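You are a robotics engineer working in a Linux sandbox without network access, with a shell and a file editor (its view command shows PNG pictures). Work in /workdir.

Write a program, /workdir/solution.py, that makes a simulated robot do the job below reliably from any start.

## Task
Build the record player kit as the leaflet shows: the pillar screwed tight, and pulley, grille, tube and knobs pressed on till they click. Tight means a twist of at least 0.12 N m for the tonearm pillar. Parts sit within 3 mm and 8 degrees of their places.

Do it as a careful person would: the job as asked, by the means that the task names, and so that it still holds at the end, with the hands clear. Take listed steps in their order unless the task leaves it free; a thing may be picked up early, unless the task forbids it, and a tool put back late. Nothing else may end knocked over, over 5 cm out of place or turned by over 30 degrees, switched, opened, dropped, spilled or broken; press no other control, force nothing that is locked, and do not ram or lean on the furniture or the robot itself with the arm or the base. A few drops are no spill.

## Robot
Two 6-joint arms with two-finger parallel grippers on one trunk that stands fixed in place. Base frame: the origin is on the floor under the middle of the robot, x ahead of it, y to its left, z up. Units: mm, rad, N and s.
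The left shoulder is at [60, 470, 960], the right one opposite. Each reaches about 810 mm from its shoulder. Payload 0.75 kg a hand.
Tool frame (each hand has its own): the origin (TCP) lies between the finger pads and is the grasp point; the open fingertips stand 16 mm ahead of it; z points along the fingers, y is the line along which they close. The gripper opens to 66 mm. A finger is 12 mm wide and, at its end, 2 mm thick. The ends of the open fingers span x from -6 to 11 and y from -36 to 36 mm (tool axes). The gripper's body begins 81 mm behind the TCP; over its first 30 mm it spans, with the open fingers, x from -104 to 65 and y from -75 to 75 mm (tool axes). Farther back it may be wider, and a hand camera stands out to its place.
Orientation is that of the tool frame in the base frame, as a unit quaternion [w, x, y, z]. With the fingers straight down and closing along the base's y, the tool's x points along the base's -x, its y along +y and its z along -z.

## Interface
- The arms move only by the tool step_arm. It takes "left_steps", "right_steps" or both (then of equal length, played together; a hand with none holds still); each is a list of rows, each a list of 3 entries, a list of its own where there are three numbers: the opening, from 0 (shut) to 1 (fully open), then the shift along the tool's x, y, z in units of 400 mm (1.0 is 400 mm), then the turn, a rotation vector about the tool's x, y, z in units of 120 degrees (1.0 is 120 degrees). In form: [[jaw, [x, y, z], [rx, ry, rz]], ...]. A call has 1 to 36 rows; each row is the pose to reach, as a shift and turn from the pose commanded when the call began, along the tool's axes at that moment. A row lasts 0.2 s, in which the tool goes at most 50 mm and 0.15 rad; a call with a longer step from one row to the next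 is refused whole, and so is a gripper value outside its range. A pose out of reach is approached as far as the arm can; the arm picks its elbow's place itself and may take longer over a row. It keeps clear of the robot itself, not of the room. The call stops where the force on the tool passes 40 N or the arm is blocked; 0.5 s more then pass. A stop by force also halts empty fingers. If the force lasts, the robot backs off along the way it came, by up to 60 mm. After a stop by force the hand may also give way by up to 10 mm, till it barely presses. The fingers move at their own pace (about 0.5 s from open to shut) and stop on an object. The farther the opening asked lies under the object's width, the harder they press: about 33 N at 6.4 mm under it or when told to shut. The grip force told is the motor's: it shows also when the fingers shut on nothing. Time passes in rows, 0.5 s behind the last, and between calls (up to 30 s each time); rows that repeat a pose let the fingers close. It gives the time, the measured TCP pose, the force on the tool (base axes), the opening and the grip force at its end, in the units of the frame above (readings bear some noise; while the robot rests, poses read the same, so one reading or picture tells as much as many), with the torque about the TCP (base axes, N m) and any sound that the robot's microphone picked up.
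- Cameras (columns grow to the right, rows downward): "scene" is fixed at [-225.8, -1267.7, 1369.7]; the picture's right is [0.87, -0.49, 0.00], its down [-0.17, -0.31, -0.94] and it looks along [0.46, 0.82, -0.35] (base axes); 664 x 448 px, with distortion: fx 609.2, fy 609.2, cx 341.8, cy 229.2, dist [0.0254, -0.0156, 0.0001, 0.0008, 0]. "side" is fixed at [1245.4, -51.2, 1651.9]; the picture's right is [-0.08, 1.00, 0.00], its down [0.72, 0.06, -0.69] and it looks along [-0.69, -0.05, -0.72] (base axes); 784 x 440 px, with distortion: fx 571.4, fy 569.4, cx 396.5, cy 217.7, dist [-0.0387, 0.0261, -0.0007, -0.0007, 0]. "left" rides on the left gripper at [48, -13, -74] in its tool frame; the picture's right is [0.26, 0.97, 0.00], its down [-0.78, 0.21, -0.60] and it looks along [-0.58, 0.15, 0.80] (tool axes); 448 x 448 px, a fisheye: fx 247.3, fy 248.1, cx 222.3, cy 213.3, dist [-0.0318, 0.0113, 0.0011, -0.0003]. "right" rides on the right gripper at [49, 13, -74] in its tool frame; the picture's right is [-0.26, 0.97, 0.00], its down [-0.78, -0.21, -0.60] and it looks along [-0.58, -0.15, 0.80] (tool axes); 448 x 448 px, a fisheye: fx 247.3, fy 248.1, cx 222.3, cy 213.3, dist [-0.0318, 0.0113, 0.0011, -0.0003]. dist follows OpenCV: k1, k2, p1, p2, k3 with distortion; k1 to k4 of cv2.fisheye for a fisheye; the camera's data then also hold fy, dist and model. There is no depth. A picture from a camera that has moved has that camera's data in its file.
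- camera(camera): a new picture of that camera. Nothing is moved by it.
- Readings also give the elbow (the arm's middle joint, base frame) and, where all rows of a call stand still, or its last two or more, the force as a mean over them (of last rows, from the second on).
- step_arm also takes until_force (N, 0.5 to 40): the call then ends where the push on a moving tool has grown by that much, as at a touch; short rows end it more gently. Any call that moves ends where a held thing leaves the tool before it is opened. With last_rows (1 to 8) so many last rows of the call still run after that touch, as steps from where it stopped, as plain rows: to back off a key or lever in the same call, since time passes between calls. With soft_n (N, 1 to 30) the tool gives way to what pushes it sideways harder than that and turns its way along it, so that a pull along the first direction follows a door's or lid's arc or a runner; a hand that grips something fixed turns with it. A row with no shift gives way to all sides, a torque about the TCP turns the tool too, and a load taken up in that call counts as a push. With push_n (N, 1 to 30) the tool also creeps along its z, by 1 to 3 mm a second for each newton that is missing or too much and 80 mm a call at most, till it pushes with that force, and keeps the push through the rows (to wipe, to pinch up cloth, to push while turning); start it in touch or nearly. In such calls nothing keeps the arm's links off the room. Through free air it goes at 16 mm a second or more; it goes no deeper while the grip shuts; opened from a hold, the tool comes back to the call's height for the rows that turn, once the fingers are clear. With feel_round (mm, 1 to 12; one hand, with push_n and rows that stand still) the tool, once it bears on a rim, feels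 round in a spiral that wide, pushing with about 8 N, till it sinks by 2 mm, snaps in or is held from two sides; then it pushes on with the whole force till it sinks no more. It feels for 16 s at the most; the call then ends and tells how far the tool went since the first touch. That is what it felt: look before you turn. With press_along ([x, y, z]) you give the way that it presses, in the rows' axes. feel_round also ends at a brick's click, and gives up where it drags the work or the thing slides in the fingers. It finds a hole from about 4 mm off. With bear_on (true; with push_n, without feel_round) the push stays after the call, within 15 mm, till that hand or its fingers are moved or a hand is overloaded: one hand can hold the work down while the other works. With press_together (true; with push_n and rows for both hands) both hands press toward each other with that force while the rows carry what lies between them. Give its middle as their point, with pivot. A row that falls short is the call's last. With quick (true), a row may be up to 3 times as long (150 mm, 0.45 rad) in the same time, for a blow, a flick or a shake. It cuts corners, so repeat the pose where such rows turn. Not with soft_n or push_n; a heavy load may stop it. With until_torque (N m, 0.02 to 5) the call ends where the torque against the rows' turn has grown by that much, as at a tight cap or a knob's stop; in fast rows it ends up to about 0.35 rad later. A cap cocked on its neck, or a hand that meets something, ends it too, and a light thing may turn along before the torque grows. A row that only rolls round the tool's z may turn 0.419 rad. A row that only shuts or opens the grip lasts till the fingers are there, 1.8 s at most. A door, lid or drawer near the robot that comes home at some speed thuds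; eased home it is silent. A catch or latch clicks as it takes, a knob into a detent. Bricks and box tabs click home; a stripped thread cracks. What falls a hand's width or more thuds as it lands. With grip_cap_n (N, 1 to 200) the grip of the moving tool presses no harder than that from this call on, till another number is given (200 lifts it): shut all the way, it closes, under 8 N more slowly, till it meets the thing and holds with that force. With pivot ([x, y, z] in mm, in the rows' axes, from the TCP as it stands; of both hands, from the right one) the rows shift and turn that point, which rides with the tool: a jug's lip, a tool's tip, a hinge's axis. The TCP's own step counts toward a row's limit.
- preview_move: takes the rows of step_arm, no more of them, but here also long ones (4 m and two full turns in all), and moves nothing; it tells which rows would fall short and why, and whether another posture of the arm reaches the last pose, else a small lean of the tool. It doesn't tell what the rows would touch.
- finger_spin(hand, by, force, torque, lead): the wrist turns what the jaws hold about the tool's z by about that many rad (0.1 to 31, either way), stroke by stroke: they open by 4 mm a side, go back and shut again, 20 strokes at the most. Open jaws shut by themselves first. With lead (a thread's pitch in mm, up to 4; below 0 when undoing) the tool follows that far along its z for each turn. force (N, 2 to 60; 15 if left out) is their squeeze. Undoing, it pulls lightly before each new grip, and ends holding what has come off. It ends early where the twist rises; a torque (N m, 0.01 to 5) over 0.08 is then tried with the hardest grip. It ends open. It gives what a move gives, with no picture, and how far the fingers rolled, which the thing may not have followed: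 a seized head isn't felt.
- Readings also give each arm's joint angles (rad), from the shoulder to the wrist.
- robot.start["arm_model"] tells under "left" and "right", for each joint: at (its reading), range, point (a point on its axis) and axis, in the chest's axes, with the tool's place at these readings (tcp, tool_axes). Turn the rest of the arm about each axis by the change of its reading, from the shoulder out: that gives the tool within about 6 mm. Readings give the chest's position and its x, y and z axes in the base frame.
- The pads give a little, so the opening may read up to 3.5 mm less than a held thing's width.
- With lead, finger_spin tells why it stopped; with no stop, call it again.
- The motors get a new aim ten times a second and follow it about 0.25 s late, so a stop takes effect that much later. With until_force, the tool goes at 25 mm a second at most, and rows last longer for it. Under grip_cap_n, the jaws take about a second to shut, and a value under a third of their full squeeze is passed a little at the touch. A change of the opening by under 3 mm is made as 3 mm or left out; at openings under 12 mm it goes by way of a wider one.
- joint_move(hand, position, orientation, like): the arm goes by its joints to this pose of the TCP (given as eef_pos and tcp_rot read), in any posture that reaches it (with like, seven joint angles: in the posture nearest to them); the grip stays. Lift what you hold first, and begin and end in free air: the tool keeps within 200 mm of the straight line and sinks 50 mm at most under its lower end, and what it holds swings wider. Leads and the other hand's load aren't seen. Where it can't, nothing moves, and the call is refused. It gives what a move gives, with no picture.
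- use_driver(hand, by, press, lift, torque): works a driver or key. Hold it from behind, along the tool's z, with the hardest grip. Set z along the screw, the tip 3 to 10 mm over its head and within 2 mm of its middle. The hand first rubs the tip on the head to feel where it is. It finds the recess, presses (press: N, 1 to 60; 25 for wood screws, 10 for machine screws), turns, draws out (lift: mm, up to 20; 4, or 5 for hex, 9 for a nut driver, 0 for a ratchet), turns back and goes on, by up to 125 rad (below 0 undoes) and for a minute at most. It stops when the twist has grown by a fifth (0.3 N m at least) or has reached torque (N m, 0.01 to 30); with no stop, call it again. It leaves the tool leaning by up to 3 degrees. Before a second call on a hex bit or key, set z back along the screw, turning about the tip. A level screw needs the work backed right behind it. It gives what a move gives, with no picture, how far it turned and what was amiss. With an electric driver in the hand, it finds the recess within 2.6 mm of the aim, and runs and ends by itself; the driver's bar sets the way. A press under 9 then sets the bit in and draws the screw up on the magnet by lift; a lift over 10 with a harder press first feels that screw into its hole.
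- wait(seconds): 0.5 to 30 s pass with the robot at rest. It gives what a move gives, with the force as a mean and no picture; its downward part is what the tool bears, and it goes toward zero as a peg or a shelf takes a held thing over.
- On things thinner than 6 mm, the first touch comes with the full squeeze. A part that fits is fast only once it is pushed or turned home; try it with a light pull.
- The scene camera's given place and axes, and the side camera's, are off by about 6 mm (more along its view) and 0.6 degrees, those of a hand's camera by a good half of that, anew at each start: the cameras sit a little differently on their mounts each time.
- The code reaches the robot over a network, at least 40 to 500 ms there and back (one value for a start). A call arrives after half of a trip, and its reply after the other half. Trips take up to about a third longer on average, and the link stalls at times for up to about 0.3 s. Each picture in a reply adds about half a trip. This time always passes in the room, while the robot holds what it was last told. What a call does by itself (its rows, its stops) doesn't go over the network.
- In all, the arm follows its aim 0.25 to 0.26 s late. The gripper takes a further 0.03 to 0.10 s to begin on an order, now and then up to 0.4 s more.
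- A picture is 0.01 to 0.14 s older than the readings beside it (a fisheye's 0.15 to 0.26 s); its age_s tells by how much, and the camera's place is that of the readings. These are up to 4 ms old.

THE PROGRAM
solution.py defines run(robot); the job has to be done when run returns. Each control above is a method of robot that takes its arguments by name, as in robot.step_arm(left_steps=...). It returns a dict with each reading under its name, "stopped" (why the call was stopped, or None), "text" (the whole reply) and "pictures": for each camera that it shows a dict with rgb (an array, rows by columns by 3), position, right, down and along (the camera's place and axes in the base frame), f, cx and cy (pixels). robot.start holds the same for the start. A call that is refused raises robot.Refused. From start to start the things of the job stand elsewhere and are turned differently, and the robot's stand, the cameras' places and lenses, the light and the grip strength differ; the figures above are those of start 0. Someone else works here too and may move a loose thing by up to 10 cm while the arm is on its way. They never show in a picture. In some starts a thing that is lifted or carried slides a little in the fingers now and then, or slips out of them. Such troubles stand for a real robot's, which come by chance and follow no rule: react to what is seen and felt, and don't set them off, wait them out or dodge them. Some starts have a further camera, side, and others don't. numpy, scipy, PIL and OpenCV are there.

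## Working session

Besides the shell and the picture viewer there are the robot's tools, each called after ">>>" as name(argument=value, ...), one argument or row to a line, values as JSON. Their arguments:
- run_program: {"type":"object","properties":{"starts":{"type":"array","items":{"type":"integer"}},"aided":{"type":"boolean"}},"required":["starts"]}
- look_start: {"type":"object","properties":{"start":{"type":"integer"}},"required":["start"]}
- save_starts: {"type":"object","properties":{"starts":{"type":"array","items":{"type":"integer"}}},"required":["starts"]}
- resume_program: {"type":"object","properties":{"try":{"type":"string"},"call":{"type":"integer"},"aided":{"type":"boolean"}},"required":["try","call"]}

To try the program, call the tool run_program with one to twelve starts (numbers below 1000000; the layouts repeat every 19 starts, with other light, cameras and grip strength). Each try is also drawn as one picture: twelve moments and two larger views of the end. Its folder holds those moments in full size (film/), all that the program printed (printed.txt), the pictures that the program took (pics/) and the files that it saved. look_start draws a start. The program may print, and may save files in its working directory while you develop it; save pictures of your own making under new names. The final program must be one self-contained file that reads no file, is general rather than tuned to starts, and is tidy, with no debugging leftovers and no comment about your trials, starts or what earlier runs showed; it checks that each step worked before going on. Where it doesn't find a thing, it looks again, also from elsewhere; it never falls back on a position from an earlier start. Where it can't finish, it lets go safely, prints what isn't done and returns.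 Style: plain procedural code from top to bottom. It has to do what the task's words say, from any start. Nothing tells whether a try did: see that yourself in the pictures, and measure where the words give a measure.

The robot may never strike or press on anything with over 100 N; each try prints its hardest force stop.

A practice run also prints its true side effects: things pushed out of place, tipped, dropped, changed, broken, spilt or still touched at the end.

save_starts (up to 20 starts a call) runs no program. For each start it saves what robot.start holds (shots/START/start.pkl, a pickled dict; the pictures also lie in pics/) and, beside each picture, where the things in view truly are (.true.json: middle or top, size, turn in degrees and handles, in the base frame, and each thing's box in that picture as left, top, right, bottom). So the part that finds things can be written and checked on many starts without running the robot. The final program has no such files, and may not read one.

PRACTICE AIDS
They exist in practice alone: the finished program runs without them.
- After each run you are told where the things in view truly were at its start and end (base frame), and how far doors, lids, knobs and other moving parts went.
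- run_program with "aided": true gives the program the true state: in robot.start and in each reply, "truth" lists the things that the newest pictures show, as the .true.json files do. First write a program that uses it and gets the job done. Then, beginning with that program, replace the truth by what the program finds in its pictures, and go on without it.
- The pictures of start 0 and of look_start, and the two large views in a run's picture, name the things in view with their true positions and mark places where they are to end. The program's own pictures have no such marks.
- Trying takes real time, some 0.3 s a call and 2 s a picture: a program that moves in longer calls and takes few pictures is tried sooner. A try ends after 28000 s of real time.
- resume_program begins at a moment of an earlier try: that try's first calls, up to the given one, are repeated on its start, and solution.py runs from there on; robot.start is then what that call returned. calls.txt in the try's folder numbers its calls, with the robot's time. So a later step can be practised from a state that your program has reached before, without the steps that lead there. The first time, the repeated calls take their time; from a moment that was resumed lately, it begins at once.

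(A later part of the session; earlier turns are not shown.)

```bash
cd /workdir && cat src/20_shapes.py src/25_kit.py
```

```text
# ---------------------------------------------------------------- shapes

SKY, PAPER, GREY, METAL, STEEL, DARK, CREAM, RED, ORANGE, BRASS, YELLOW, BLUE, GLASS = range(13)
LOOKS = np.array([    # by finish: hue and its spread (degrees), ranges of saturation and brightness, credit for white glare
    [208, 15, 0.05, 0.34, 0.42, 2.0, 0.85],
    [0, 45, -0.01, 0.3, 0.2, 2.0, 1.0],
    [0, 0, -0.03, 0.03, 0.2, 0.65, 0.6],
    [170, 40, -0.06, 0.12, 0.2, 2.0, 1.0],
    [210, 60, -0.05, 0.17, 0.0, 0.46, 0.8],
    [230, 30, -0.03, 0.15, 0.0, 0.37, 0.15],
    [42, 12, 0.04, 0.38, 0.28, 2.0, 0.8],
    [3, 8, 0.33, 1.0, 0.22, 2.0, 0.3],
    [25, 6, 0.4, 1.0, 0.3, 2.0, 0.3],
    [44, 9, 0.45, 1.0, 0.2, 2.0, 0.4],
    [54, 10, 0.3, 1.0, 0.45, 2.0, 0.4],
    [221, 8, 0.38, 1.0, 0.22, 2.0, 0.3]], np.float32)
SOLID = np.dtype([("frame", float, (4, 4)), ("half", float, 3), ("corner", float), ("finish", int)])
EDGE = np.dtype([("point", float, 3), ("along", float, 3), ("out", float, 3), ("face", float, 3),
                 ("other face", float, 3), ("sharp", bool), ("finish", int), ("bevel", float)])
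SKIN = np.dtype([("point", float, 3), ("out", float, 3), ("finish", int)])
HERE, NO_SOLIDS = np.eye(4), np.zeros(0, SOLID)


def spaced(low, high, step):
    count = int(np.ceil((high - low) / step - 1e-6))
    return low + (high - low) * (np.arange(count) + 0.5) / max(count, 1)


def level(angle):
    return np.stack([np.cos(angle), np.sin(angle), 0 * angle], -1)


def records(kind, frame, points, *fields):
    """A table of edge or skin samples, with its points and directions taken out of their frame."""
    table = np.zeros(len(points), kind)
    table["point"] = transform(frame, points)
    for name, field in zip(kind.names[1:], fields):
        table[name] = field @ frame[:3, :3].T if kind[name].shape else field
    return table


def outline(half_x, half_y, corner, step):
    """Points and outward normals round a rectangle with rounded corners."""
    core = np.array([half_x - corner, half_y - corner, 0])
    normals = [level(spaced(0, 2 * np.pi, min(step / corner, 0.7)))] if corner else []
    points = [np.sign(normal) * core + corner * normal for normal in normals]
    for normal in np.round(level(np.arange(4) * np.pi / 2)):
        along = np.abs(np.cross(UP, normal))
        points.append(normal * (core + corner) + np.outer(spaced(-core @ along, core @ along, step), along))
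        normals.append(np.tile(normal, (len(points[-1]), 1)))
    return np.vstack(points), np.vstack(normals)


def block(finish, half_x, half_y, low, high, frame=HERE, corner=0.0, bevel=0.8):
    """A solid with samples of its edges and of its skin."""
    step = max(2.5, (half_x + half_y) / 40)
    core = np.array([half_x - corner, half_y - corner, 0])
    solid = np.array([(frame @ shift(0, 0, (low + high) / 2), (half_x, half_y, (high - low) / 2), corner, finish)], SOLID)
    rim, out = outline(half_x, half_y, corner, step)
    edges, skin = [], []
    for z, cap in ((low, -UP), (high, UP)):
        edges.append(records(EDGE, frame, rim + z * UP, np.cross(UP, out), out + cap, out, cap, True, finish, bevel))
        skin += [records(SKIN, frame, rim[::skip] * share + z * UP, cap, finish) for skip, share in ((2, 0.85), (3, 0.6))]
    facet = np.pi / (32 if corner else 4)
    angles = spaced(0, 2 * np.pi, 2 * facet)
    for z in spaced(low, high, step):
        points = np.sign(level(angles)) * core + corner * level(angles) + z * UP
        edges.append(records(EDGE, frame, points, UP, level(angles), level(angles - facet), level(angles + facet),
                             not corner, finish, 0 if corner else bevel))
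    skin += [records(SKIN, frame, rim[::2] + z * UP, out[::2], finish) for z in spaced(low, high, 2 * step)]
    shown = slice(0 if finish == GLASS else None)
    return {"solids": solid, "edges": np.concatenate(edges)[shown], "skin": np.concatenate(skin)[shown],
            "hull": np.vstack([table["point"][::2] for table in edges[:2] + skin[4:]])}


def rod(finish, radius, low, high, frame=HERE, bevel=0.8):
    return block(finish, radius, radius, low, high, frame, radius, bevel)


def mark(finish, half_x, half_y, corner, frame, side=1):
    """The border of a patch on a face, or with side -1 of a hole in it."""
    rim, out = outline(half_x, half_y, corner, max(2.5, (half_x + half_y) / 40))
    return {"edges": records(EDGE, frame, rim, np.cross(UP, out), side * out, UP, -UP, True, finish)}


def bore(finish, radius, x, y, z, frame=HERE):
    return mark(finish, radius, radius, radius, frame @ shift(x, y, z), -1)


def patch(finish, half_x, half_y, corner, frame):
    return {**mark(finish, half_x, half_y, corner, frame), "skin": block(finish, half_x, half_y, 0, 0, frame)["skin"]}


def plain(piece):
    """The piece as an obstacle only."""
    return {"solids": piece["solids"], "hull": piece["hull"]}


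def gaps(solids, points):
    """The signed distance from each solid to each point."""
    return gaps_within(solids, transform(inverse(solids["frame"]), points))


def gaps_within(solids, local):
    beyond = np.abs(local) - solids["half"][:, None]
    corner = solids["corner"][:, None]
    x, y, z = beyond[..., 0] + corner, beyond[..., 1] + corner, beyond[..., 2]
    flat = np.hypot(np.maximum(x, 0), np.maximum(y, 0)) + np.minimum(np.maximum(x, y), 0) - corner
    return np.hypot(np.maximum(flat, 0), np.maximum(z, 0)) + np.minimum(np.maximum(flat, z), 0)


def join(*pieces):
    """One shape from pieces, without the samples that lie on or in another piece."""
    shape = {key: np.concatenate([piece[key] for piece in pieces if key in piece]) for key in ("solids", "hull")}
    for key in ("edges", "skin"):
        table = np.concatenate([piece[key] for piece in pieces if key in piece])
        shape[key] = table[(gaps(opaque(shape["solids"]), table["point"]) < 0.05).sum(0) < 2]
    return shape


def moved(shape, pose):
    tables = {key: records(shape[key].dtype, pose, *[shape[key][field] for field in shape[key].dtype.names]) for key in ("edges", "skin")}
    return {"solids": placed(shape["solids"], pose), "hull": transform(pose, shape["hull"]), **tables}


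def opaque(solids):
    return solids[solids["finish"] != GLASS]


def placed(solids, pose):
    solids = solids.copy()
    solids["frame"] = pose @ solids["frame"]
    return solids


# ---------------------------------------------------------------- the kit

TABLE, TRAY_HEIGHT, PLINTH_HEIGHT = 740.0, 6.0, 40.0
TRAYS = ("left tray", "right tray")
FLIP, ALONG_Y, ACROSS = turn("x", np.pi), turn("x", -np.pi / 2), turn("z", np.pi / 2)
HOLES = {"motor": (13.4, -105, -36), "bush": (9.4, -55, 0), "pillar": (4.3, 55, 62),
         "speaker": (13.5, 112, 72), "tube": (7.4, 112, 5)}    # radius and place in the plinth's top
POST, REST_SLOT, KNOB_SHAFTS = shift(-92, -17.3, 0), shift(55, -28, 0), (shift(117, -40, 0), shift(117, -84, 0))
LEAFLET_PAGE = turn("y", -1.045) @ shift(153, 0, 0)


def tray(rings, *others):
    """A tray with its holders. A ring is given by its place, radius and height."""
    return join(block(GREY, 150, 125, -TRAY_HEIGHT, 0, corner=12), *others,
                *[rod(GREY, radius, 0, height, shift(x, y, 0)) for x, y, radius, height in rings],
                *[bore(GREY, radius - 4, x, y, height) for x, y, radius, height in rings])


def ring(finish, radius, inner, height, bevel):
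    return join(rod(finish, radius, 0, height, bevel=bevel), bore(finish, inner, 0, 0, height), bore(finish, inner, 0, 0, 0, FLIP))


SHAPES = {
    "plinth": join(
        plain(block(SKY, 150, 110, 8 - PLINTH_HEIGHT, 0, corner=16)), patch(SKY, 149, 109, 15.5, HERE),
        mark(SKY, 7.4, 5.4, 0, REST_SLOT, -1), *[bore(SKY, *hole, 0) for hole in HOLES.values()],
        plain(rod(METAL, 6, 0, 12, POST)), plain(rod(METAL, 2.5, 12, 24, POST)),
        *[plain(rod(METAL, radius, 0, top, shaft)) for shaft in KNOB_SHAFTS for radius, top in ((6.6, 3), (3, 14))]),
    "left tray": tray([(-110, 85, 13, 19), (-110, 0, 8.7, 21), (-110, -85, 17, 21)], plain(rod(GREY, 20, 0, 14, shift(50, 0, 0)))),
    "right tray": tray([(114, 30, 8.2, 13), (114, -30, 11, 11), (114, -93, 17.4, 15)],
                       *[block(GREY, 11, 2, 0, 16, shift(39, y, 0)) for y in (-39, -21)],
                       *[plain(block(GREY, 8, 2, 0, 13, shift(39, y, 0))) for y in (21, 39)],
                       *[plain(block(GREY, 5, 2.5, 0, 18, shift(-41, y, 0))) for y in (87, 103)],
                       plain(rod(GREY, 10, 0, 10, shift(52, 95, 0)))),
    "leaflet": join(plain(block(PAPER, 160, 214, -80, 0, LEAFLET_PAGE)), patch(PAPER, 153, 211, 0, LEAFLET_PAGE)),
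    "robot": join(block(DARK, 170, 600, 750, 835)),
    "hand": join(block(DARK, 40, 50, -75, -25), block(DARK, 45, 95, -122, -55), rod(DARK, 65, -260, -100),
                 block(DARK, 112, 46, -160, -60, shift(-25, 0, 0))),
    "motor": join(rod(BLUE, 15, 0, 9, bevel=1), rod(METAL, 11.9, -19.6, 0), rod(METAL, 1.8, 9, 21.4)),
    "bush": join(ring(BRASS, 14, 4.7, 9, 0.6), rod(BRASS, 7.9, -18, 0), bore(BRASS, 4.7, 0, 0, 18, FLIP)),
    "idler": ring(RED, 15, 3.2, 11, 1),
    "pulley": ring(BRASS, 7, 2.6, 14, 1),
    "hub": join(rod(CREAM, 25, 0, 16, bevel=0.5), rod(METAL, 3.4, -20, 0), rod(METAL, 3.4, 16, 38), rod(METAL, 2, 38, 40)),
    "platter": join(rod(DARK, 84.5, 0, 10), bore(DARK, 15.6, 36, 0, 10), bore(DARK, 15.6, -36, 0, 10), bore(DARK, 4.8, 0, 0, 10)),
    "adapter": ring(YELLOW, 19, 4.1, 11, 1.6),
    "rest": join(block(DARK, 9, 7, 0, 47), block(DARK, 6, 4, -14, 0),
                 *[block(DARK, 2.2, 7, 47, 56, shift(x, 0, 0)) for x in (-6.8, 6.8)]),
    "pillar": join(rod(METAL, 11.5, 0, 43, bevel=1), rod(METAL, 2.5, -11.5, 0), rod(METAL, 2, 43, 58)),
    "tonearm": join(
        rod(DARK, 11, -8, 8), bore(DARK, 3.5, 0, 0, 8), rod(METAL, 3.8, -121, -11, ALONG_Y),
        rod(DARK, 7, 15, 18, ALONG_Y), rod(METAL, 3.7, 11, 44, ALONG_Y),
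        block(DARK, 10.6, 14.5, -3, 3, shift(0, -135.5, 0), 3), mark(DARK, 6.5, 9.3, 0, shift(0, -136, 3), -1)),
    "counterweight": ring(STEEL, 12, 4.5, 18, 1.5),
    "cartridge": join(block(RED, 9, 11.8, 0, 10), block(RED, 6, 9, -11, 0), plain(rod(METAL, 0.6, -14, -11))),
    "tube": join(rod(DARK, 11, 0, 12), rod(DARK, 5.9, -10, 0), rod(METAL, 6.5, 12, 38), rod(GLASS, 10, 12, 55)),
    "speaker": join(rod(DARK, 21, 0, 9, bevel=1.2), rod(METAL, 12, -14, 0)),
    "grille": join(rod(CREAM, 25, 0, 14, bevel=0.5), bore(CREAM, 22, 0, 0, 0, FLIP)),
    "knob": join(rod(ORANGE, 11, 0, 16), bore(ORANGE, 4, 0, 0, 0, FLIP)),
}


def part(parent, seat, depth, grips, tilts, spins=None, click=False, reversible=False):
    """A part slides down its own z by depth into its seat on its parent. A grip is a frame whose y the
    fingers close along, and a width. On a level floor the part rests at one of its tilts and, unless it
    is round, at one of its spins. These angles are degrees."""
    grips = [(shift(0, 0, frame) if np.isscalar(frame) else frame, width) for frame, width in grips]
    return {"parent": parent, "seat": seat, "depth": depth, "grips": grips, "tilts": np.radians(tilts),
            "spins": np.radians(spins or [0]), "round": spins is None, "click": click, "reversible": reversible}


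def in_hole(name):
    return shift(*HOLES[name][1:], 0)


KIT = {    # in the order of the leaflet
    "motor": part("plinth", in_hole("motor"), 20, [(4.5, 30), (-9, 24)], (0, 81)),
    "bush": part("plinth", in_hole("bush"), 18, [(4.5, 28), (-9, 16)], (0, 71, 180)),
    "pulley": part("motor", shift(0, 0, 10), 11.5, [(7, 14)], (0, 90), click=True, reversible=True),
    "idler": part("plinth", POST @ shift(0, 0, 12), 12, [(5.5, 30)], (0, 90), reversible=True),
    "hub": part("bush", shift(0, 0, 9), 20, [(8, 50), (28, 7), (-11, 7)], (0, 44, 90, 134)),
    "platter": part("hub", shift(0, 0, 16), 24, [(shift(0, 0, 5) @ ACROSS, 43)], (0,), (0, 36, 72, 108, 144)),
    "adapter": part("platter", shift(0, 0, 10), 14, [(5.5, 38)], (0, 90), reversible=True),
    "rest": part("plinth", REST_SLOT, 14, [(34, 14), (shift(0, 0, 40) @ ACROSS, 18)], (0, 90), (0, 90)),
    "pillar": part("plinth", in_hole("pillar"), 11.5, [(33, 23), (22, 23)], (0, 90)),
    "tonearm": part("pillar", shift(0, 0, 51), 15, [(shift(0, y, 0) @ turn("z", side * np.pi / 2), width)
                                                    for y, width in ((0, 22), (-35, 8)) for side in (1, -1)], (0,), (0,)),
    "counterweight": part("tonearm", ALONG_Y @ shift(0, 0, 18), 26, [(9, 24)], (0, 90), reversible=True),
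    "cartridge": part("tonearm", shift(0, -136, 3), 11, [(shift(0, 0, 5) @ ACROSS, 18), (5, 24)], (0, 74, 180), (0, 90)),
    "tube": part("plinth", in_hole("tube"), 10, [(7, 22), (28, 20)], (0, 91), click=True),
    "speaker": part("plinth", in_hole("speaker"), 14, [(4.5, 42), (-7, 24)], (0, 57, 180)),
    "grille": part("speaker", shift(0, 0, 1), 8, [(7, 50)], (0, 90, 180), click=True),
    "knob 1": part("plinth", KNOB_SHAFTS[0] @ shift(0, 0, 3), 11, [(8, 22)], (0, 90, 180), click=True),
    "knob 2": part("plinth", KNOB_SHAFTS[1] @ shift(0, 0, 3), 11, [(8, 22)], (0, 90, 180), click=True),
}
SEARCH_ORDER = ("platter", "adapter", "idler", "motor", "bush", "knob 1", "knob 2", "cartridge", "hub", "grille",
                "tonearm", "rest", "pulley", "speaker", "tube", "pillar", "counterweight")    # the most distinct first


# ---------------------------------------------------------------- the gripper

FINGER = np.array([    # sections of a finger: z, least and most x, inner and outer y from the pad
    [15.9, -1.7, 8.5, 0.0, 2.5],
    [0.0, -6.3, 11.5, 0.0, 9.5],
    [-38.0, -20.0, 19.0, 4.0, 28.0],
    [-53.0, -26.0, 27.0, 6.0, 33.0],
    [-75.0, -25.0, 25.0, 0.0, 40.0]])


def finger_sections(heights, width):
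    """The corners of both fingers at these tool heights: finger, height, corner, xyz."""
    low, high, inner, outer = (np.interp(-heights, -FINGER[:, 0], column) for column in FINGER.T[1:])
    corners = np.array([(x, y + width / 2, heights) for x, y in ((low, inner), (high, inner), (high, outer), (low, outer))])
    return corners.transpose(2, 0, 1) * np.array([[1, 1, 1], [1, -1, 1]])[:, None, None]


def hand_points(width):
    """Points all over the hand, the denser the nearer they are to the fingertips."""
    corners = finger_sections(np.array([15.9, 11, 5, -2, -10, -19, -29, -40, -53, -65]), width)
    rail = itertools.product((-25, 25), range(-75, 76, 15), (-75, -102))
    housing = [(x, y, z) for y in range(-26, 27, 13)
               for x, z in ((-45, -98), (-64, -98), (-82, -98), (-100, -98), (-109, -110), (-117, -122), (46, -72), (66, -72), (66, -95))]
    wrist = itertools.product((-35, 35), (-35, 35), (-150, -230))
    return np.vstack([corners.reshape(-1, 3), (corners + np.roll(corners, 1, 2)).reshape(-1, 3) / 2, [*rail, *housing, *wrist]])


def fingertip_shape():
    """The outline that the tips of the open fingers show to their own camera."""
    lines = np.array([[(-1.7, 33, 15.9), (-8, 34.5, -5), (-1, 0, 0)], [(-1.7, 33, 15.9), (8, 33, 15.9), (0, 0, 1)],
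                      [(8.4, 35, 15.9), (12.3, 45, -5), (0, 1, 0)]])
    edges = [records(EDGE, HERE, np.linspace(start, end, 10)[1:-1], unit(end - start), out, -UP, UP, True, DARK)
             for start, end, out in np.vstack([lines, lines * [1, -1, 1]])]
    return {"solids": NO_SOLIDS, "edges": np.concatenate(edges)}
```

```bash
cd /workdir && cat src/30_vision.py src/40_calibration.py
```

```text
# ---------------------------------------------------------------- pictures

TABLE_COLOUR = np.array([0.502, 0.57, 0.545], np.float32)
FIELD = np.stack(np.meshgrid(np.arange(200, 800, 4.0), np.arange(-600, 680, 4.0), [TABLE + 14], indexing="ij"), -1)[:, :, 0]


def lens(view, local):
    """The pixels of points that are given in the camera's frame."""
    radial = length(local[..., :2]) + 1e-9
    angle = np.arctan2(radial, local[..., 2])
    scale = angle * np.polyval(view["bend"], angle ** 2) / radial
    return (local[..., :2] * scale[..., None] * view["focal"] + view["centre"]).astype(np.float32)


def project(view, points, pose=HERE):
    return lens(view, transform(inverse(view["pose"]) @ pose, points))


def sample(image, pixels, mode=cv2.INTER_LINEAR):
    if not pixels.size:
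        return np.zeros(pixels.shape[:-1] + image.shape[2:], image.dtype)
    values = cv2.remap(image, pixels.reshape(len(pixels), -1, 2).astype(np.float32), None, mode)
    return values.reshape(pixels.shape[:-1] + image.shape[2:])


def make_view(arm, picture):
    """A hand camera's picture with its pose, the pixels that the hand leaves free, and colours balanced on the table."""
    tool = make_pose((camera_pose(picture) @ inverse(arm["given_mount"]))[:3, :3], arm["read"][:3, 3])
    view = {"hand": arm["hand"], "joints": solve_joints(inverse(arm["shoulder"]) @ tool), "width": arm["width"],
            "focal": np.array([picture["f"], picture["fy"]]), "centre": np.array([picture["cx"], picture["cy"]]),
            "bend": np.r_[picture["dist"][::-1], 1.0]}
    place_view(arm, view)
    rgb = picture["rgb"].astype(np.float32)
    pixels = project(view, FIELD[::3, ::3])
    gains = TABLE_COLOUR / (sample(cv2.blur(rgb, (5, 5)), pixels)[sample(view["free"], pixels) > 0] + 1)
    if "tint" not in arm:
        greenness = np.minimum(gains[:, 0], gains[:, 2]) / gains[:, 1]
        arm["tint"] = np.median((gains / gains[:, 1:2])[greenness > np.median(greenness)], 0)
    table = np.abs(gains / gains[:, 1:2] - arm["tint"]).max(1) < 0.04
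    if table.sum() > 50:
        arm["gain"] = np.percentile(gains[table, 1], 40)
    view["rgb"] = (rgb + 2 * np.maximum(rgb - 240, 0)) * np.float32(arm["tint"] * arm["gain"])
    return view


def place_view(arm, view):
    """Give a view the pose and the finger mask that follow from its arm's calibration."""
    view["tool"] = tool_at(arm, view["joints"])
    view["pose"] = view["tool"] @ arm["mount"]
    free = np.zeros((448, 448), np.uint8)
    cv2.circle(free, tuple(int(v) for v in view["centre"]), 247, 1, -1)
    free[385:] = 0
    for finger in project(view, finger_sections(np.linspace(15.5, -75, 13), view["width"]), view["tool"]):
        for ends in zip(finger, finger[1:]):
            cv2.fillConvexPoly(free, cv2.convexHull(np.vstack(ends).round().astype(np.int32)), 0)
    view["free"] = cv2.erode(free, np.ones((5, 5)), borderValue=0)


def likeness(colours, finish, glare=1.0):
    """How well colours suit a finish, from 0 to 1."""
    if not colours.size:
        return np.zeros(colours.shape[:-1])
    hsv = cv2.cvtColor(np.maximum(colours, 0).reshape(1, -1, 3), cv2.COLOR_RGB2HSV).reshape(colours.shape)
    hue, saturation, value = np.moveaxis(hsv, -1, 0)
    saturation = saturation * np.minimum(value / 0.3, 1)
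    own_hue, spread, pale, vivid, dim, bright, credit = np.moveaxis(LOOKS[finish], -1, 0)
    toward, aside = saturation * np.cos(np.radians(hue - own_hue)), saturation * np.sin(np.radians(hue - own_hue))
    misses = ((np.abs(aside) - 0.025) / (0.03 + np.radians(spread) * np.abs(toward)) - 0.5,
              np.maximum((pale - toward) / (0.04 + 0.4 * np.abs(pale)), (toward - vivid) / (0.04 + 0.4 * vivid)),
              np.maximum(dim - value, value - bright) / 0.1)
    white = np.clip((colours.min(-1) - 0.56) / 0.06, 0, 1)
    return np.maximum(np.prod([np.clip(1 - miss, 0, 1) for miss in misses], 0), glare * credit * white)


def hidden(solids, eye, points):
    """Which points lie behind one of the solids."""
    frames = inverse(solids["frame"])
    start = transform(frames, points + 1.5 * unit(eye - points))
    ray = transform(frames, np.atleast_2d(eye)) - start + 1e-9
    half = solids["half"][:, None] - 0.25
    enter = np.maximum(((-np.sign(ray) * half - start) / ray).max(-1), 0)
    leave = np.minimum(((np.sign(ray) * half - start) / ray).min(-1), 1)
    nearest = np.clip(-dot(start[..., :2], ray[..., :2]) / dot(ray[..., :2], ray[..., :2]), enter, leave)
    return ((enter < leave) & (gaps_within(solids, start + nearest[..., None] * ray) < -0.2)).any(0)


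def facing(table, eye):
    """Which samples of a shape face the eye (one or an array of eyes), and which lie on its silhouette."""
    sight = eye[..., None, :] - table["point"]
    if table.dtype == SKIN:
        front = dot(unit(sight), table["out"]) > 0.3
        return front, front
    one, other = dot(sight, table["face"]) > 0, dot(sight, table["other face"]) > 0
    return (one != other) | (one & other & table["sharp"]), one != other


def in_sight(view, shape, kind, pose, blockers):
    """The edge or skin samples that a view shows, whether they lie on the silhouette, and their pixels."""
    eye = transform(inverse(pose), view["pose"][:3, 3])
    front, contour = facing(shape[kind], eye)
    table, contour = shape[kind][front], contour[front]
    pixels = project(view, table["point"], pose)
    seen = sample(view["free"], pixels, cv2.INTER_NEAREST) > 0
    solids = opaque(np.concatenate([shape["solids"], placed(blockers, inverse(pose))]))
    seen[seen] = ~hidden(solids, eye, table["point"][seen])
    return table[seen], contour[seen], pixels[seen], eye


# ---------------------------------------------------------------- fitting shapes to pictures

def edge_clues(view, shape, pose, blockers, reach, swell=0.0):
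    """For each edge sample in sight: how a twist or a swelling of the shape moves it across itself (pixels),
    its worth, and the offsets and strengths of the picture's edges within reach of it."""
    edges, contour, pixels, eye = in_sight(view, shape, "edges", pose, blockers)
    across = unit(np.cross(edges["point"] - eye, edges["along"]))
    across *= np.sign(dot(across, edges["out"]))[:, None]
    along = unit(project(view, edges["point"] + 0.3 * edges["along"], pose) - pixels)
    normal = along[:, ::-1] * [1, -1]
    gain = dot(project(view, edges["point"] + 0.3 * across, pose) - pixels, normal) / 0.3
    normal *= np.sign(gain)[:, None]
    steps = np.arange(-reach - 2.5, reach + 2.6, 0.5)
    lines = pixels[:, None] + (steps + swell * np.abs(gain)[:, None])[..., None] * normal[:, None]
    one, other = (sample(view["rgb"], lines + side * along[:, None], cv2.INTER_CUBIC) for side in (-0.75, 0.75))
    colours = (one + other) / 2
    light = np.where((edges["finish"] == METAL)[:, None, None], colours, colours ** 2)
    slope = length(light[:, 5:-3] - light[:, 3:-5] + light[:, 6:-2] - light[:, 2:-6])
    contrast = np.maximum(length(colours[:, 7:-1] - colours[:, 1:-7]) - length(one - other)[:, 4:-4], 0)
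    contrast /= 0.05 + 0.15 * colours[:, 4:-4].max(-1)
    like = likeness(colours, edges["finish"][:, None])
    inside = like[:, :-8]
    suits = np.where(contour[:, None], 0.2 + 0.35 * inside + 0.45 * np.clip(inside - like[:, 8:], 0, 1), 0.6)
    free = sample(view["free"], lines, cv2.INTER_NEAREST)[:, 4:-4]
    before, peak, after = slope[:, :-2], slope[:, 1:-1], slope[:, 2:]
    strength = (peak >= before) * (peak > after) * (suits * free * contrast ** 2 / (1 + contrast ** 2))[:, 1:-1]
    offsets = steps[5:-5] + 0.25 * np.clip((after - before) / np.maximum(2 * peak - before - after, 1e-6), -1, 1)
    jut = dot(across, edges["out"])
    offsets += (np.abs(gain) * edges["bevel"] * np.where(contour, jut - 1, 0.3 * jut))[:, None]
    moves = np.c_[np.cross(edges["point"], across), across, np.ones(len(edges))] * np.abs(gain)[:, None]
    return moves, np.where(contour, 1.0, 0.4), offsets, strength


def stiffness(turns, shifts):
    """The information in a pose that is known to so many rad and mm."""
    return np.diag(np.r_[np.ones(3) * turns, np.ones(3) * shifts] ** -2.0)


def refine(views, shape, pose, trust, blockers=NO_SOLIDS, reaches=(5, 3, 2, 1.5), slack=0.001):
    """Draw a shape onto the edges in the views, which may show it fatter or leaner by some slack.
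    Gives its pose and the information that they hold on it."""
    start, swell, trust = pose, 0.0, block_diag(trust, slack ** -2)
    for reach in reaches:
        moves, worth, offsets, strength = map(np.concatenate, zip(*[edge_clues(view, shape, pose, blockers, reach, swell) for view in views]))
        rows, change, strayed = np.arange(len(moves)), np.zeros(7), np.r_[to_twist(inverse(start) @ pose), swell]
        for spread in reach * np.array([0.7, 0.6, 0.5, 0.4, 0.35]):
            pull = strength / (1 + ((offsets - (moves @ change)[:, None]) / spread) ** 2) ** 1.5
            best = pull.argmax(1)
            weighted = moves.T * (worth * pull[rows, best] / spread ** 2)
            information = weighted @ moves
            change = np.linalg.solve(information + trust, weighted @ offsets[rows, best] - trust @ strayed)
        pose, swell = pose @ from_twist(change), swell + change[6]
    return pose, information[:6, :6]


def agreement(views, shape, pose, blockers=NO_SOLIDS):
    """How well the views bear out a shape at a pose by its edges and colours, from 0 to 1."""
    found, sought, alike, tried = 0.0, 5.0, 0.0, 1.0
    for view in views:
        _, worth, offsets, strength = edge_clues(view, shape, pose, blockers, 2)
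        found += worth @ (strength * np.exp(-0.5 * offsets ** 2)).max(1)
        sought += worth.sum()
        skin, _, pixels, _ = in_sight(view, shape, "skin", pose, blockers)
        alike += likeness(sample(view["rgb"], pixels), skin["finish"]).sum()
        tried += len(skin)
    return found / sought * alike / tried


def floor_maps(view, centre, count, grain, finishes):
    """A view laid onto a level grid: its edges in eight directions and its likeness to some finishes.
    Each map is zero where the view tells nothing."""
    steps = np.arange(-2 * count, 2 * count + 1) * grain / 2
    pixels = project(view, centre + np.stack(np.broadcast_arrays(steps[:, None], steps, 0), -1))
    colours = cv2.GaussianBlur(sample(view["rgb"], pixels), (3, 3), 0.6)
    by_x, by_y = np.gradient(colours, axis=(0, 1))
    cosine, sine = dot(by_x, by_x) - dot(by_y, by_y), 2 * dot(by_x, by_y)
    size = np.hypot(cosine, sine) + 0.04 ** 2
    maps = [cv2.dilate(np.maximum(cosine * c + sine * s, 0) ** 2 / size ** 2, np.ones((3, 3)))[::2, ::2] - 0.25
            for c, s, _ in level(np.arange(8) * np.pi / 4).tolist()]
    maps += [likeness(colours[::2, ::2], finish) - 0.6 for finish in finishes]
    return np.array(maps, np.float32) * sample(view["free"], pixels[::2, ::2], cv2.INTER_NEAREST)


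def search(views, shape, poses, span, grain, count):
    """Slide a shape in each of these poses over the views, up to span sideways. Gives the best few poses."""
    centre = transform(poses, shape["hull"].mean(0)).mean(0)
    slide = int(span / grain)
    extent = slide + int(1.6 * length(shape["hull"] - shape["hull"].mean(0)).max() / grain) + 4
    finishes = np.unique(shape["skin"]["finish"])
    scores = np.zeros((len(poses), 2 * slide + 1, 2 * slide + 1))
    for view in views:
        maps = floor_maps(view, centre, extent, grain, finishes)
        windows = np.lib.stride_tricks.sliding_window_view(maps, scores.shape[1:], (1, 2))
        eye = view["pose"][:3, 3]
        eyes = transform(inverse(poses), eye)
        for table in (shape["edges"], shape["skin"]):
            which, index = np.nonzero(facing(table, eyes)[1])
            seen = ~hidden(opaque(shape["solids"]), eyes[which], table["point"][index])
            which, shown = which[seen], table[index[seen]]
            rays = dot(poses[which, :3, :3], shown["point"][:, None]) + poses[which, :3, 3] - eye
            spots = (eye - centre + rays * (centre[2] - eye[2]) / rays[:, 2:])[:, :2]
            cells = np.clip(np.round(spots / grain).astype(int) + extent - slide, 0, 2 * (extent - slide))
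            if table.dtype == EDGE:
                across = np.cross(rays, dot(poses[which, :3, :3], shown["along"][:, None]))
                layers = np.round(heading(across) * 8 / np.pi).astype(int) % 8
            else:
                layers = 8 + np.searchsorted(finishes, shown["finish"])
            for rows in np.split(np.arange(len(which)), np.flatnonzero(np.diff(which)) + 1):
                scores[which[rows[:1]]] += windows[layers[rows], cells[rows, 0], cells[rows, 1]].sum(0) / (len(rows) + 1)
    scores = scores.reshape(len(poses), -1)
    x, y = np.array(np.divmod(scores.argmax(1), 2 * slide + 1)) - slide
    best = []
    for pose in (shift(x * grain, y * grain, 0) @ poses)[np.argsort(-scores.max(1))]:
        if len(best) < count and all(np.sum(pose[:3, :3] * other[:3, :3]) < 2.75 for other in best):
            best.append(pose)
    return best


# ---------------------------------------------------------------- calibration

ARM_DOUBT = np.r_[0.02, 0.02, 0.03, 0.05, 0.05, 0.05, 0.006, 0.006, 3, 3, 5, 0.006, 0.006, 0.006, 4, 4, 4]


def set_errors(arm, errors):
    """Take on joint offsets and errors in the poses of the arm's base and of its camera."""
    arm["errors"], arm["offsets"] = errors, errors[:6]
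    arm["base"] = arm["shoulder"] @ from_twist(np.insert(errors[6:11], 2, 0.0))
    arm["mount"] = arm["given_mount"] @ from_twist(errors[11:])


def on_table(x, y, yaw):
    """The pose of the plinth as it stands on the table."""
    return shift(x, y, TABLE + PLINTH_HEIGHT) @ turn("z", yaw)


def plinth_guesses(cell, view):
    """Where a view may show the plinth, the most likely first."""
    shape, plinth = SHAPES["plinth"], cell["poses"].get("plinth")
    if plinth is None:
        yield from search([view], shape, on_table(510, 40, spaced(0, 2 * np.pi, 0.08)), 220, 8, 3)
    else:
        yield plinth
        yield from search([view], shape, plinth @ turn("z", np.arange(-0.45, 0.46, 0.045)), 130, 6, 1)


def sight_plinth(cell, view):
    """Where a view's camera sees the plinth and how surely, or None if it doesn't see it clearly."""
    shape, best, sighting = SHAPES["plinth"], 0.35, None
    for guess in plinth_guesses(cell, view):
        pose, information = refine([view], shape, guess, stiffness(0.05, 20), reaches=(12, 8, 5, 3, 2, 1.5))
        doubt = np.linalg.inv(information + stiffness(1, 1000)) + np.linalg.inv(stiffness(0.002, 0.4))
        score = agreement([view], shape, pose)
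        if score > best and np.trace(doubt[3:, 3:]) < 4.0:
            best, sighting = score, {"hand": view["hand"], "joints": view["joints"], "seen": inverse(view["pose"]) @ pose,
                                     "weight": np.linalg.cholesky(np.linalg.inv(doubt)).T}
        if best > 0.55:
            break
    return sighting


def plinth_misses(cell, errors, stands):
    """How far each sighting of the plinth, and each hand's fingertips, lie from where they should be."""
    for hand, own in zip(HANDS, np.split(errors, 2)):
        set_errors(cell[hand], own)
    base, offsets, mount = (np.array([cell[one["hand"]][key] for one in cell["sightings"]]) for key in ("base", "offsets", "mount"))
    joints, seen, weight = (np.array([one[key] for one in cell["sightings"]]) for key in ("joints", "seen", "weight"))
    miss = inverse(base @ arm_frames(joints + offsets)[-1] @ mount @ seen) @ on_table(*stands.T)
    tips = [np.r_[0, 0, 0, (cell[hand]["mount"] @ cell[hand]["fingertips"])[:3, 3] / 0.25]
            for hand in HANDS if "fingertips" in cell[hand]]
    return np.vstack([dot(weight, to_twist(miss)[:, None]), *tips])


def solve_calibration(cell):
    """Find the errors of both arms that bring the sightings of the plinth together. The plinth may have been
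    moved between any two of them; a move that comes out small is taken for none."""
    count, plinth = len(cell["sightings"]), cell["poses"]["plinth"]
    errors, doubt = np.r_[cell["left"]["errors"], cell["right"]["errors"]], np.r_[ARM_DOUBT, ARM_DOUBT]
    moves, leeway = np.zeros((count, 3)), np.full(count, 8.0)
    moves[0] = *plinth[:2, 3], heading(plinth[:3, 0])
    for tolerance in (1e3, 30, 10, 4, 2, 2, 2, 2):
        stands = moves.cumsum(0)
        misses = plinth_misses(cell, errors, stands)
        by_error = [plinth_misses(cell, errors + nudge, stands) - misses for nudge in np.eye(len(errors)) * 1e-6]
        by_stand = [plinth_misses(cell, errors, stands + nudge) - misses for nudge in np.eye(3) * 1e-6]
        slopes = np.array(by_error + [slope * later[:, None] for later in np.tri(len(misses), count).T for slope in by_stand]) * 1e6
        weights = 1 / np.sqrt(1 + np.mean(misses ** 2, 1, keepdims=True) / tolerance ** 2)
        slopes, trust = (slopes * weights).reshape(len(slopes), -1), np.r_[doubt, np.outer(np.r_[1e6, leeway[1:]], [1, 1, 0.003]).ravel()] ** -2
        step = np.linalg.solve(slopes @ slopes.T + np.diag(trust), slopes @ (misses * weights).ravel() + trust * np.r_[errors, moves.ravel()])
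        errors, moves = errors - step[:len(errors)], moves - step[len(errors):].reshape(-1, 3)
        leeway = 0.01 + length(moves * [1, 1, 200]) ** 2 / 12
    plinth_misses(cell, errors, moves.cumsum(0))
    cell["poses"]["plinth"] = on_table(*moves.sum(0))
    for view in cell["views"]:
        place_view(cell[view["hand"]], view)
    return moves


def learn_from(cell, view):
    """Add what a view shows of the plinth to the calibration. Tells whether it shows it."""
    sighting = sight_plinth(cell, view)
    if sighting:
        cell["poses"].setdefault("plinth", view["pose"] @ sighting["seen"])
        cell["sightings"].append(sighting)
        solve_calibration(cell)
    return bool(sighting)
```

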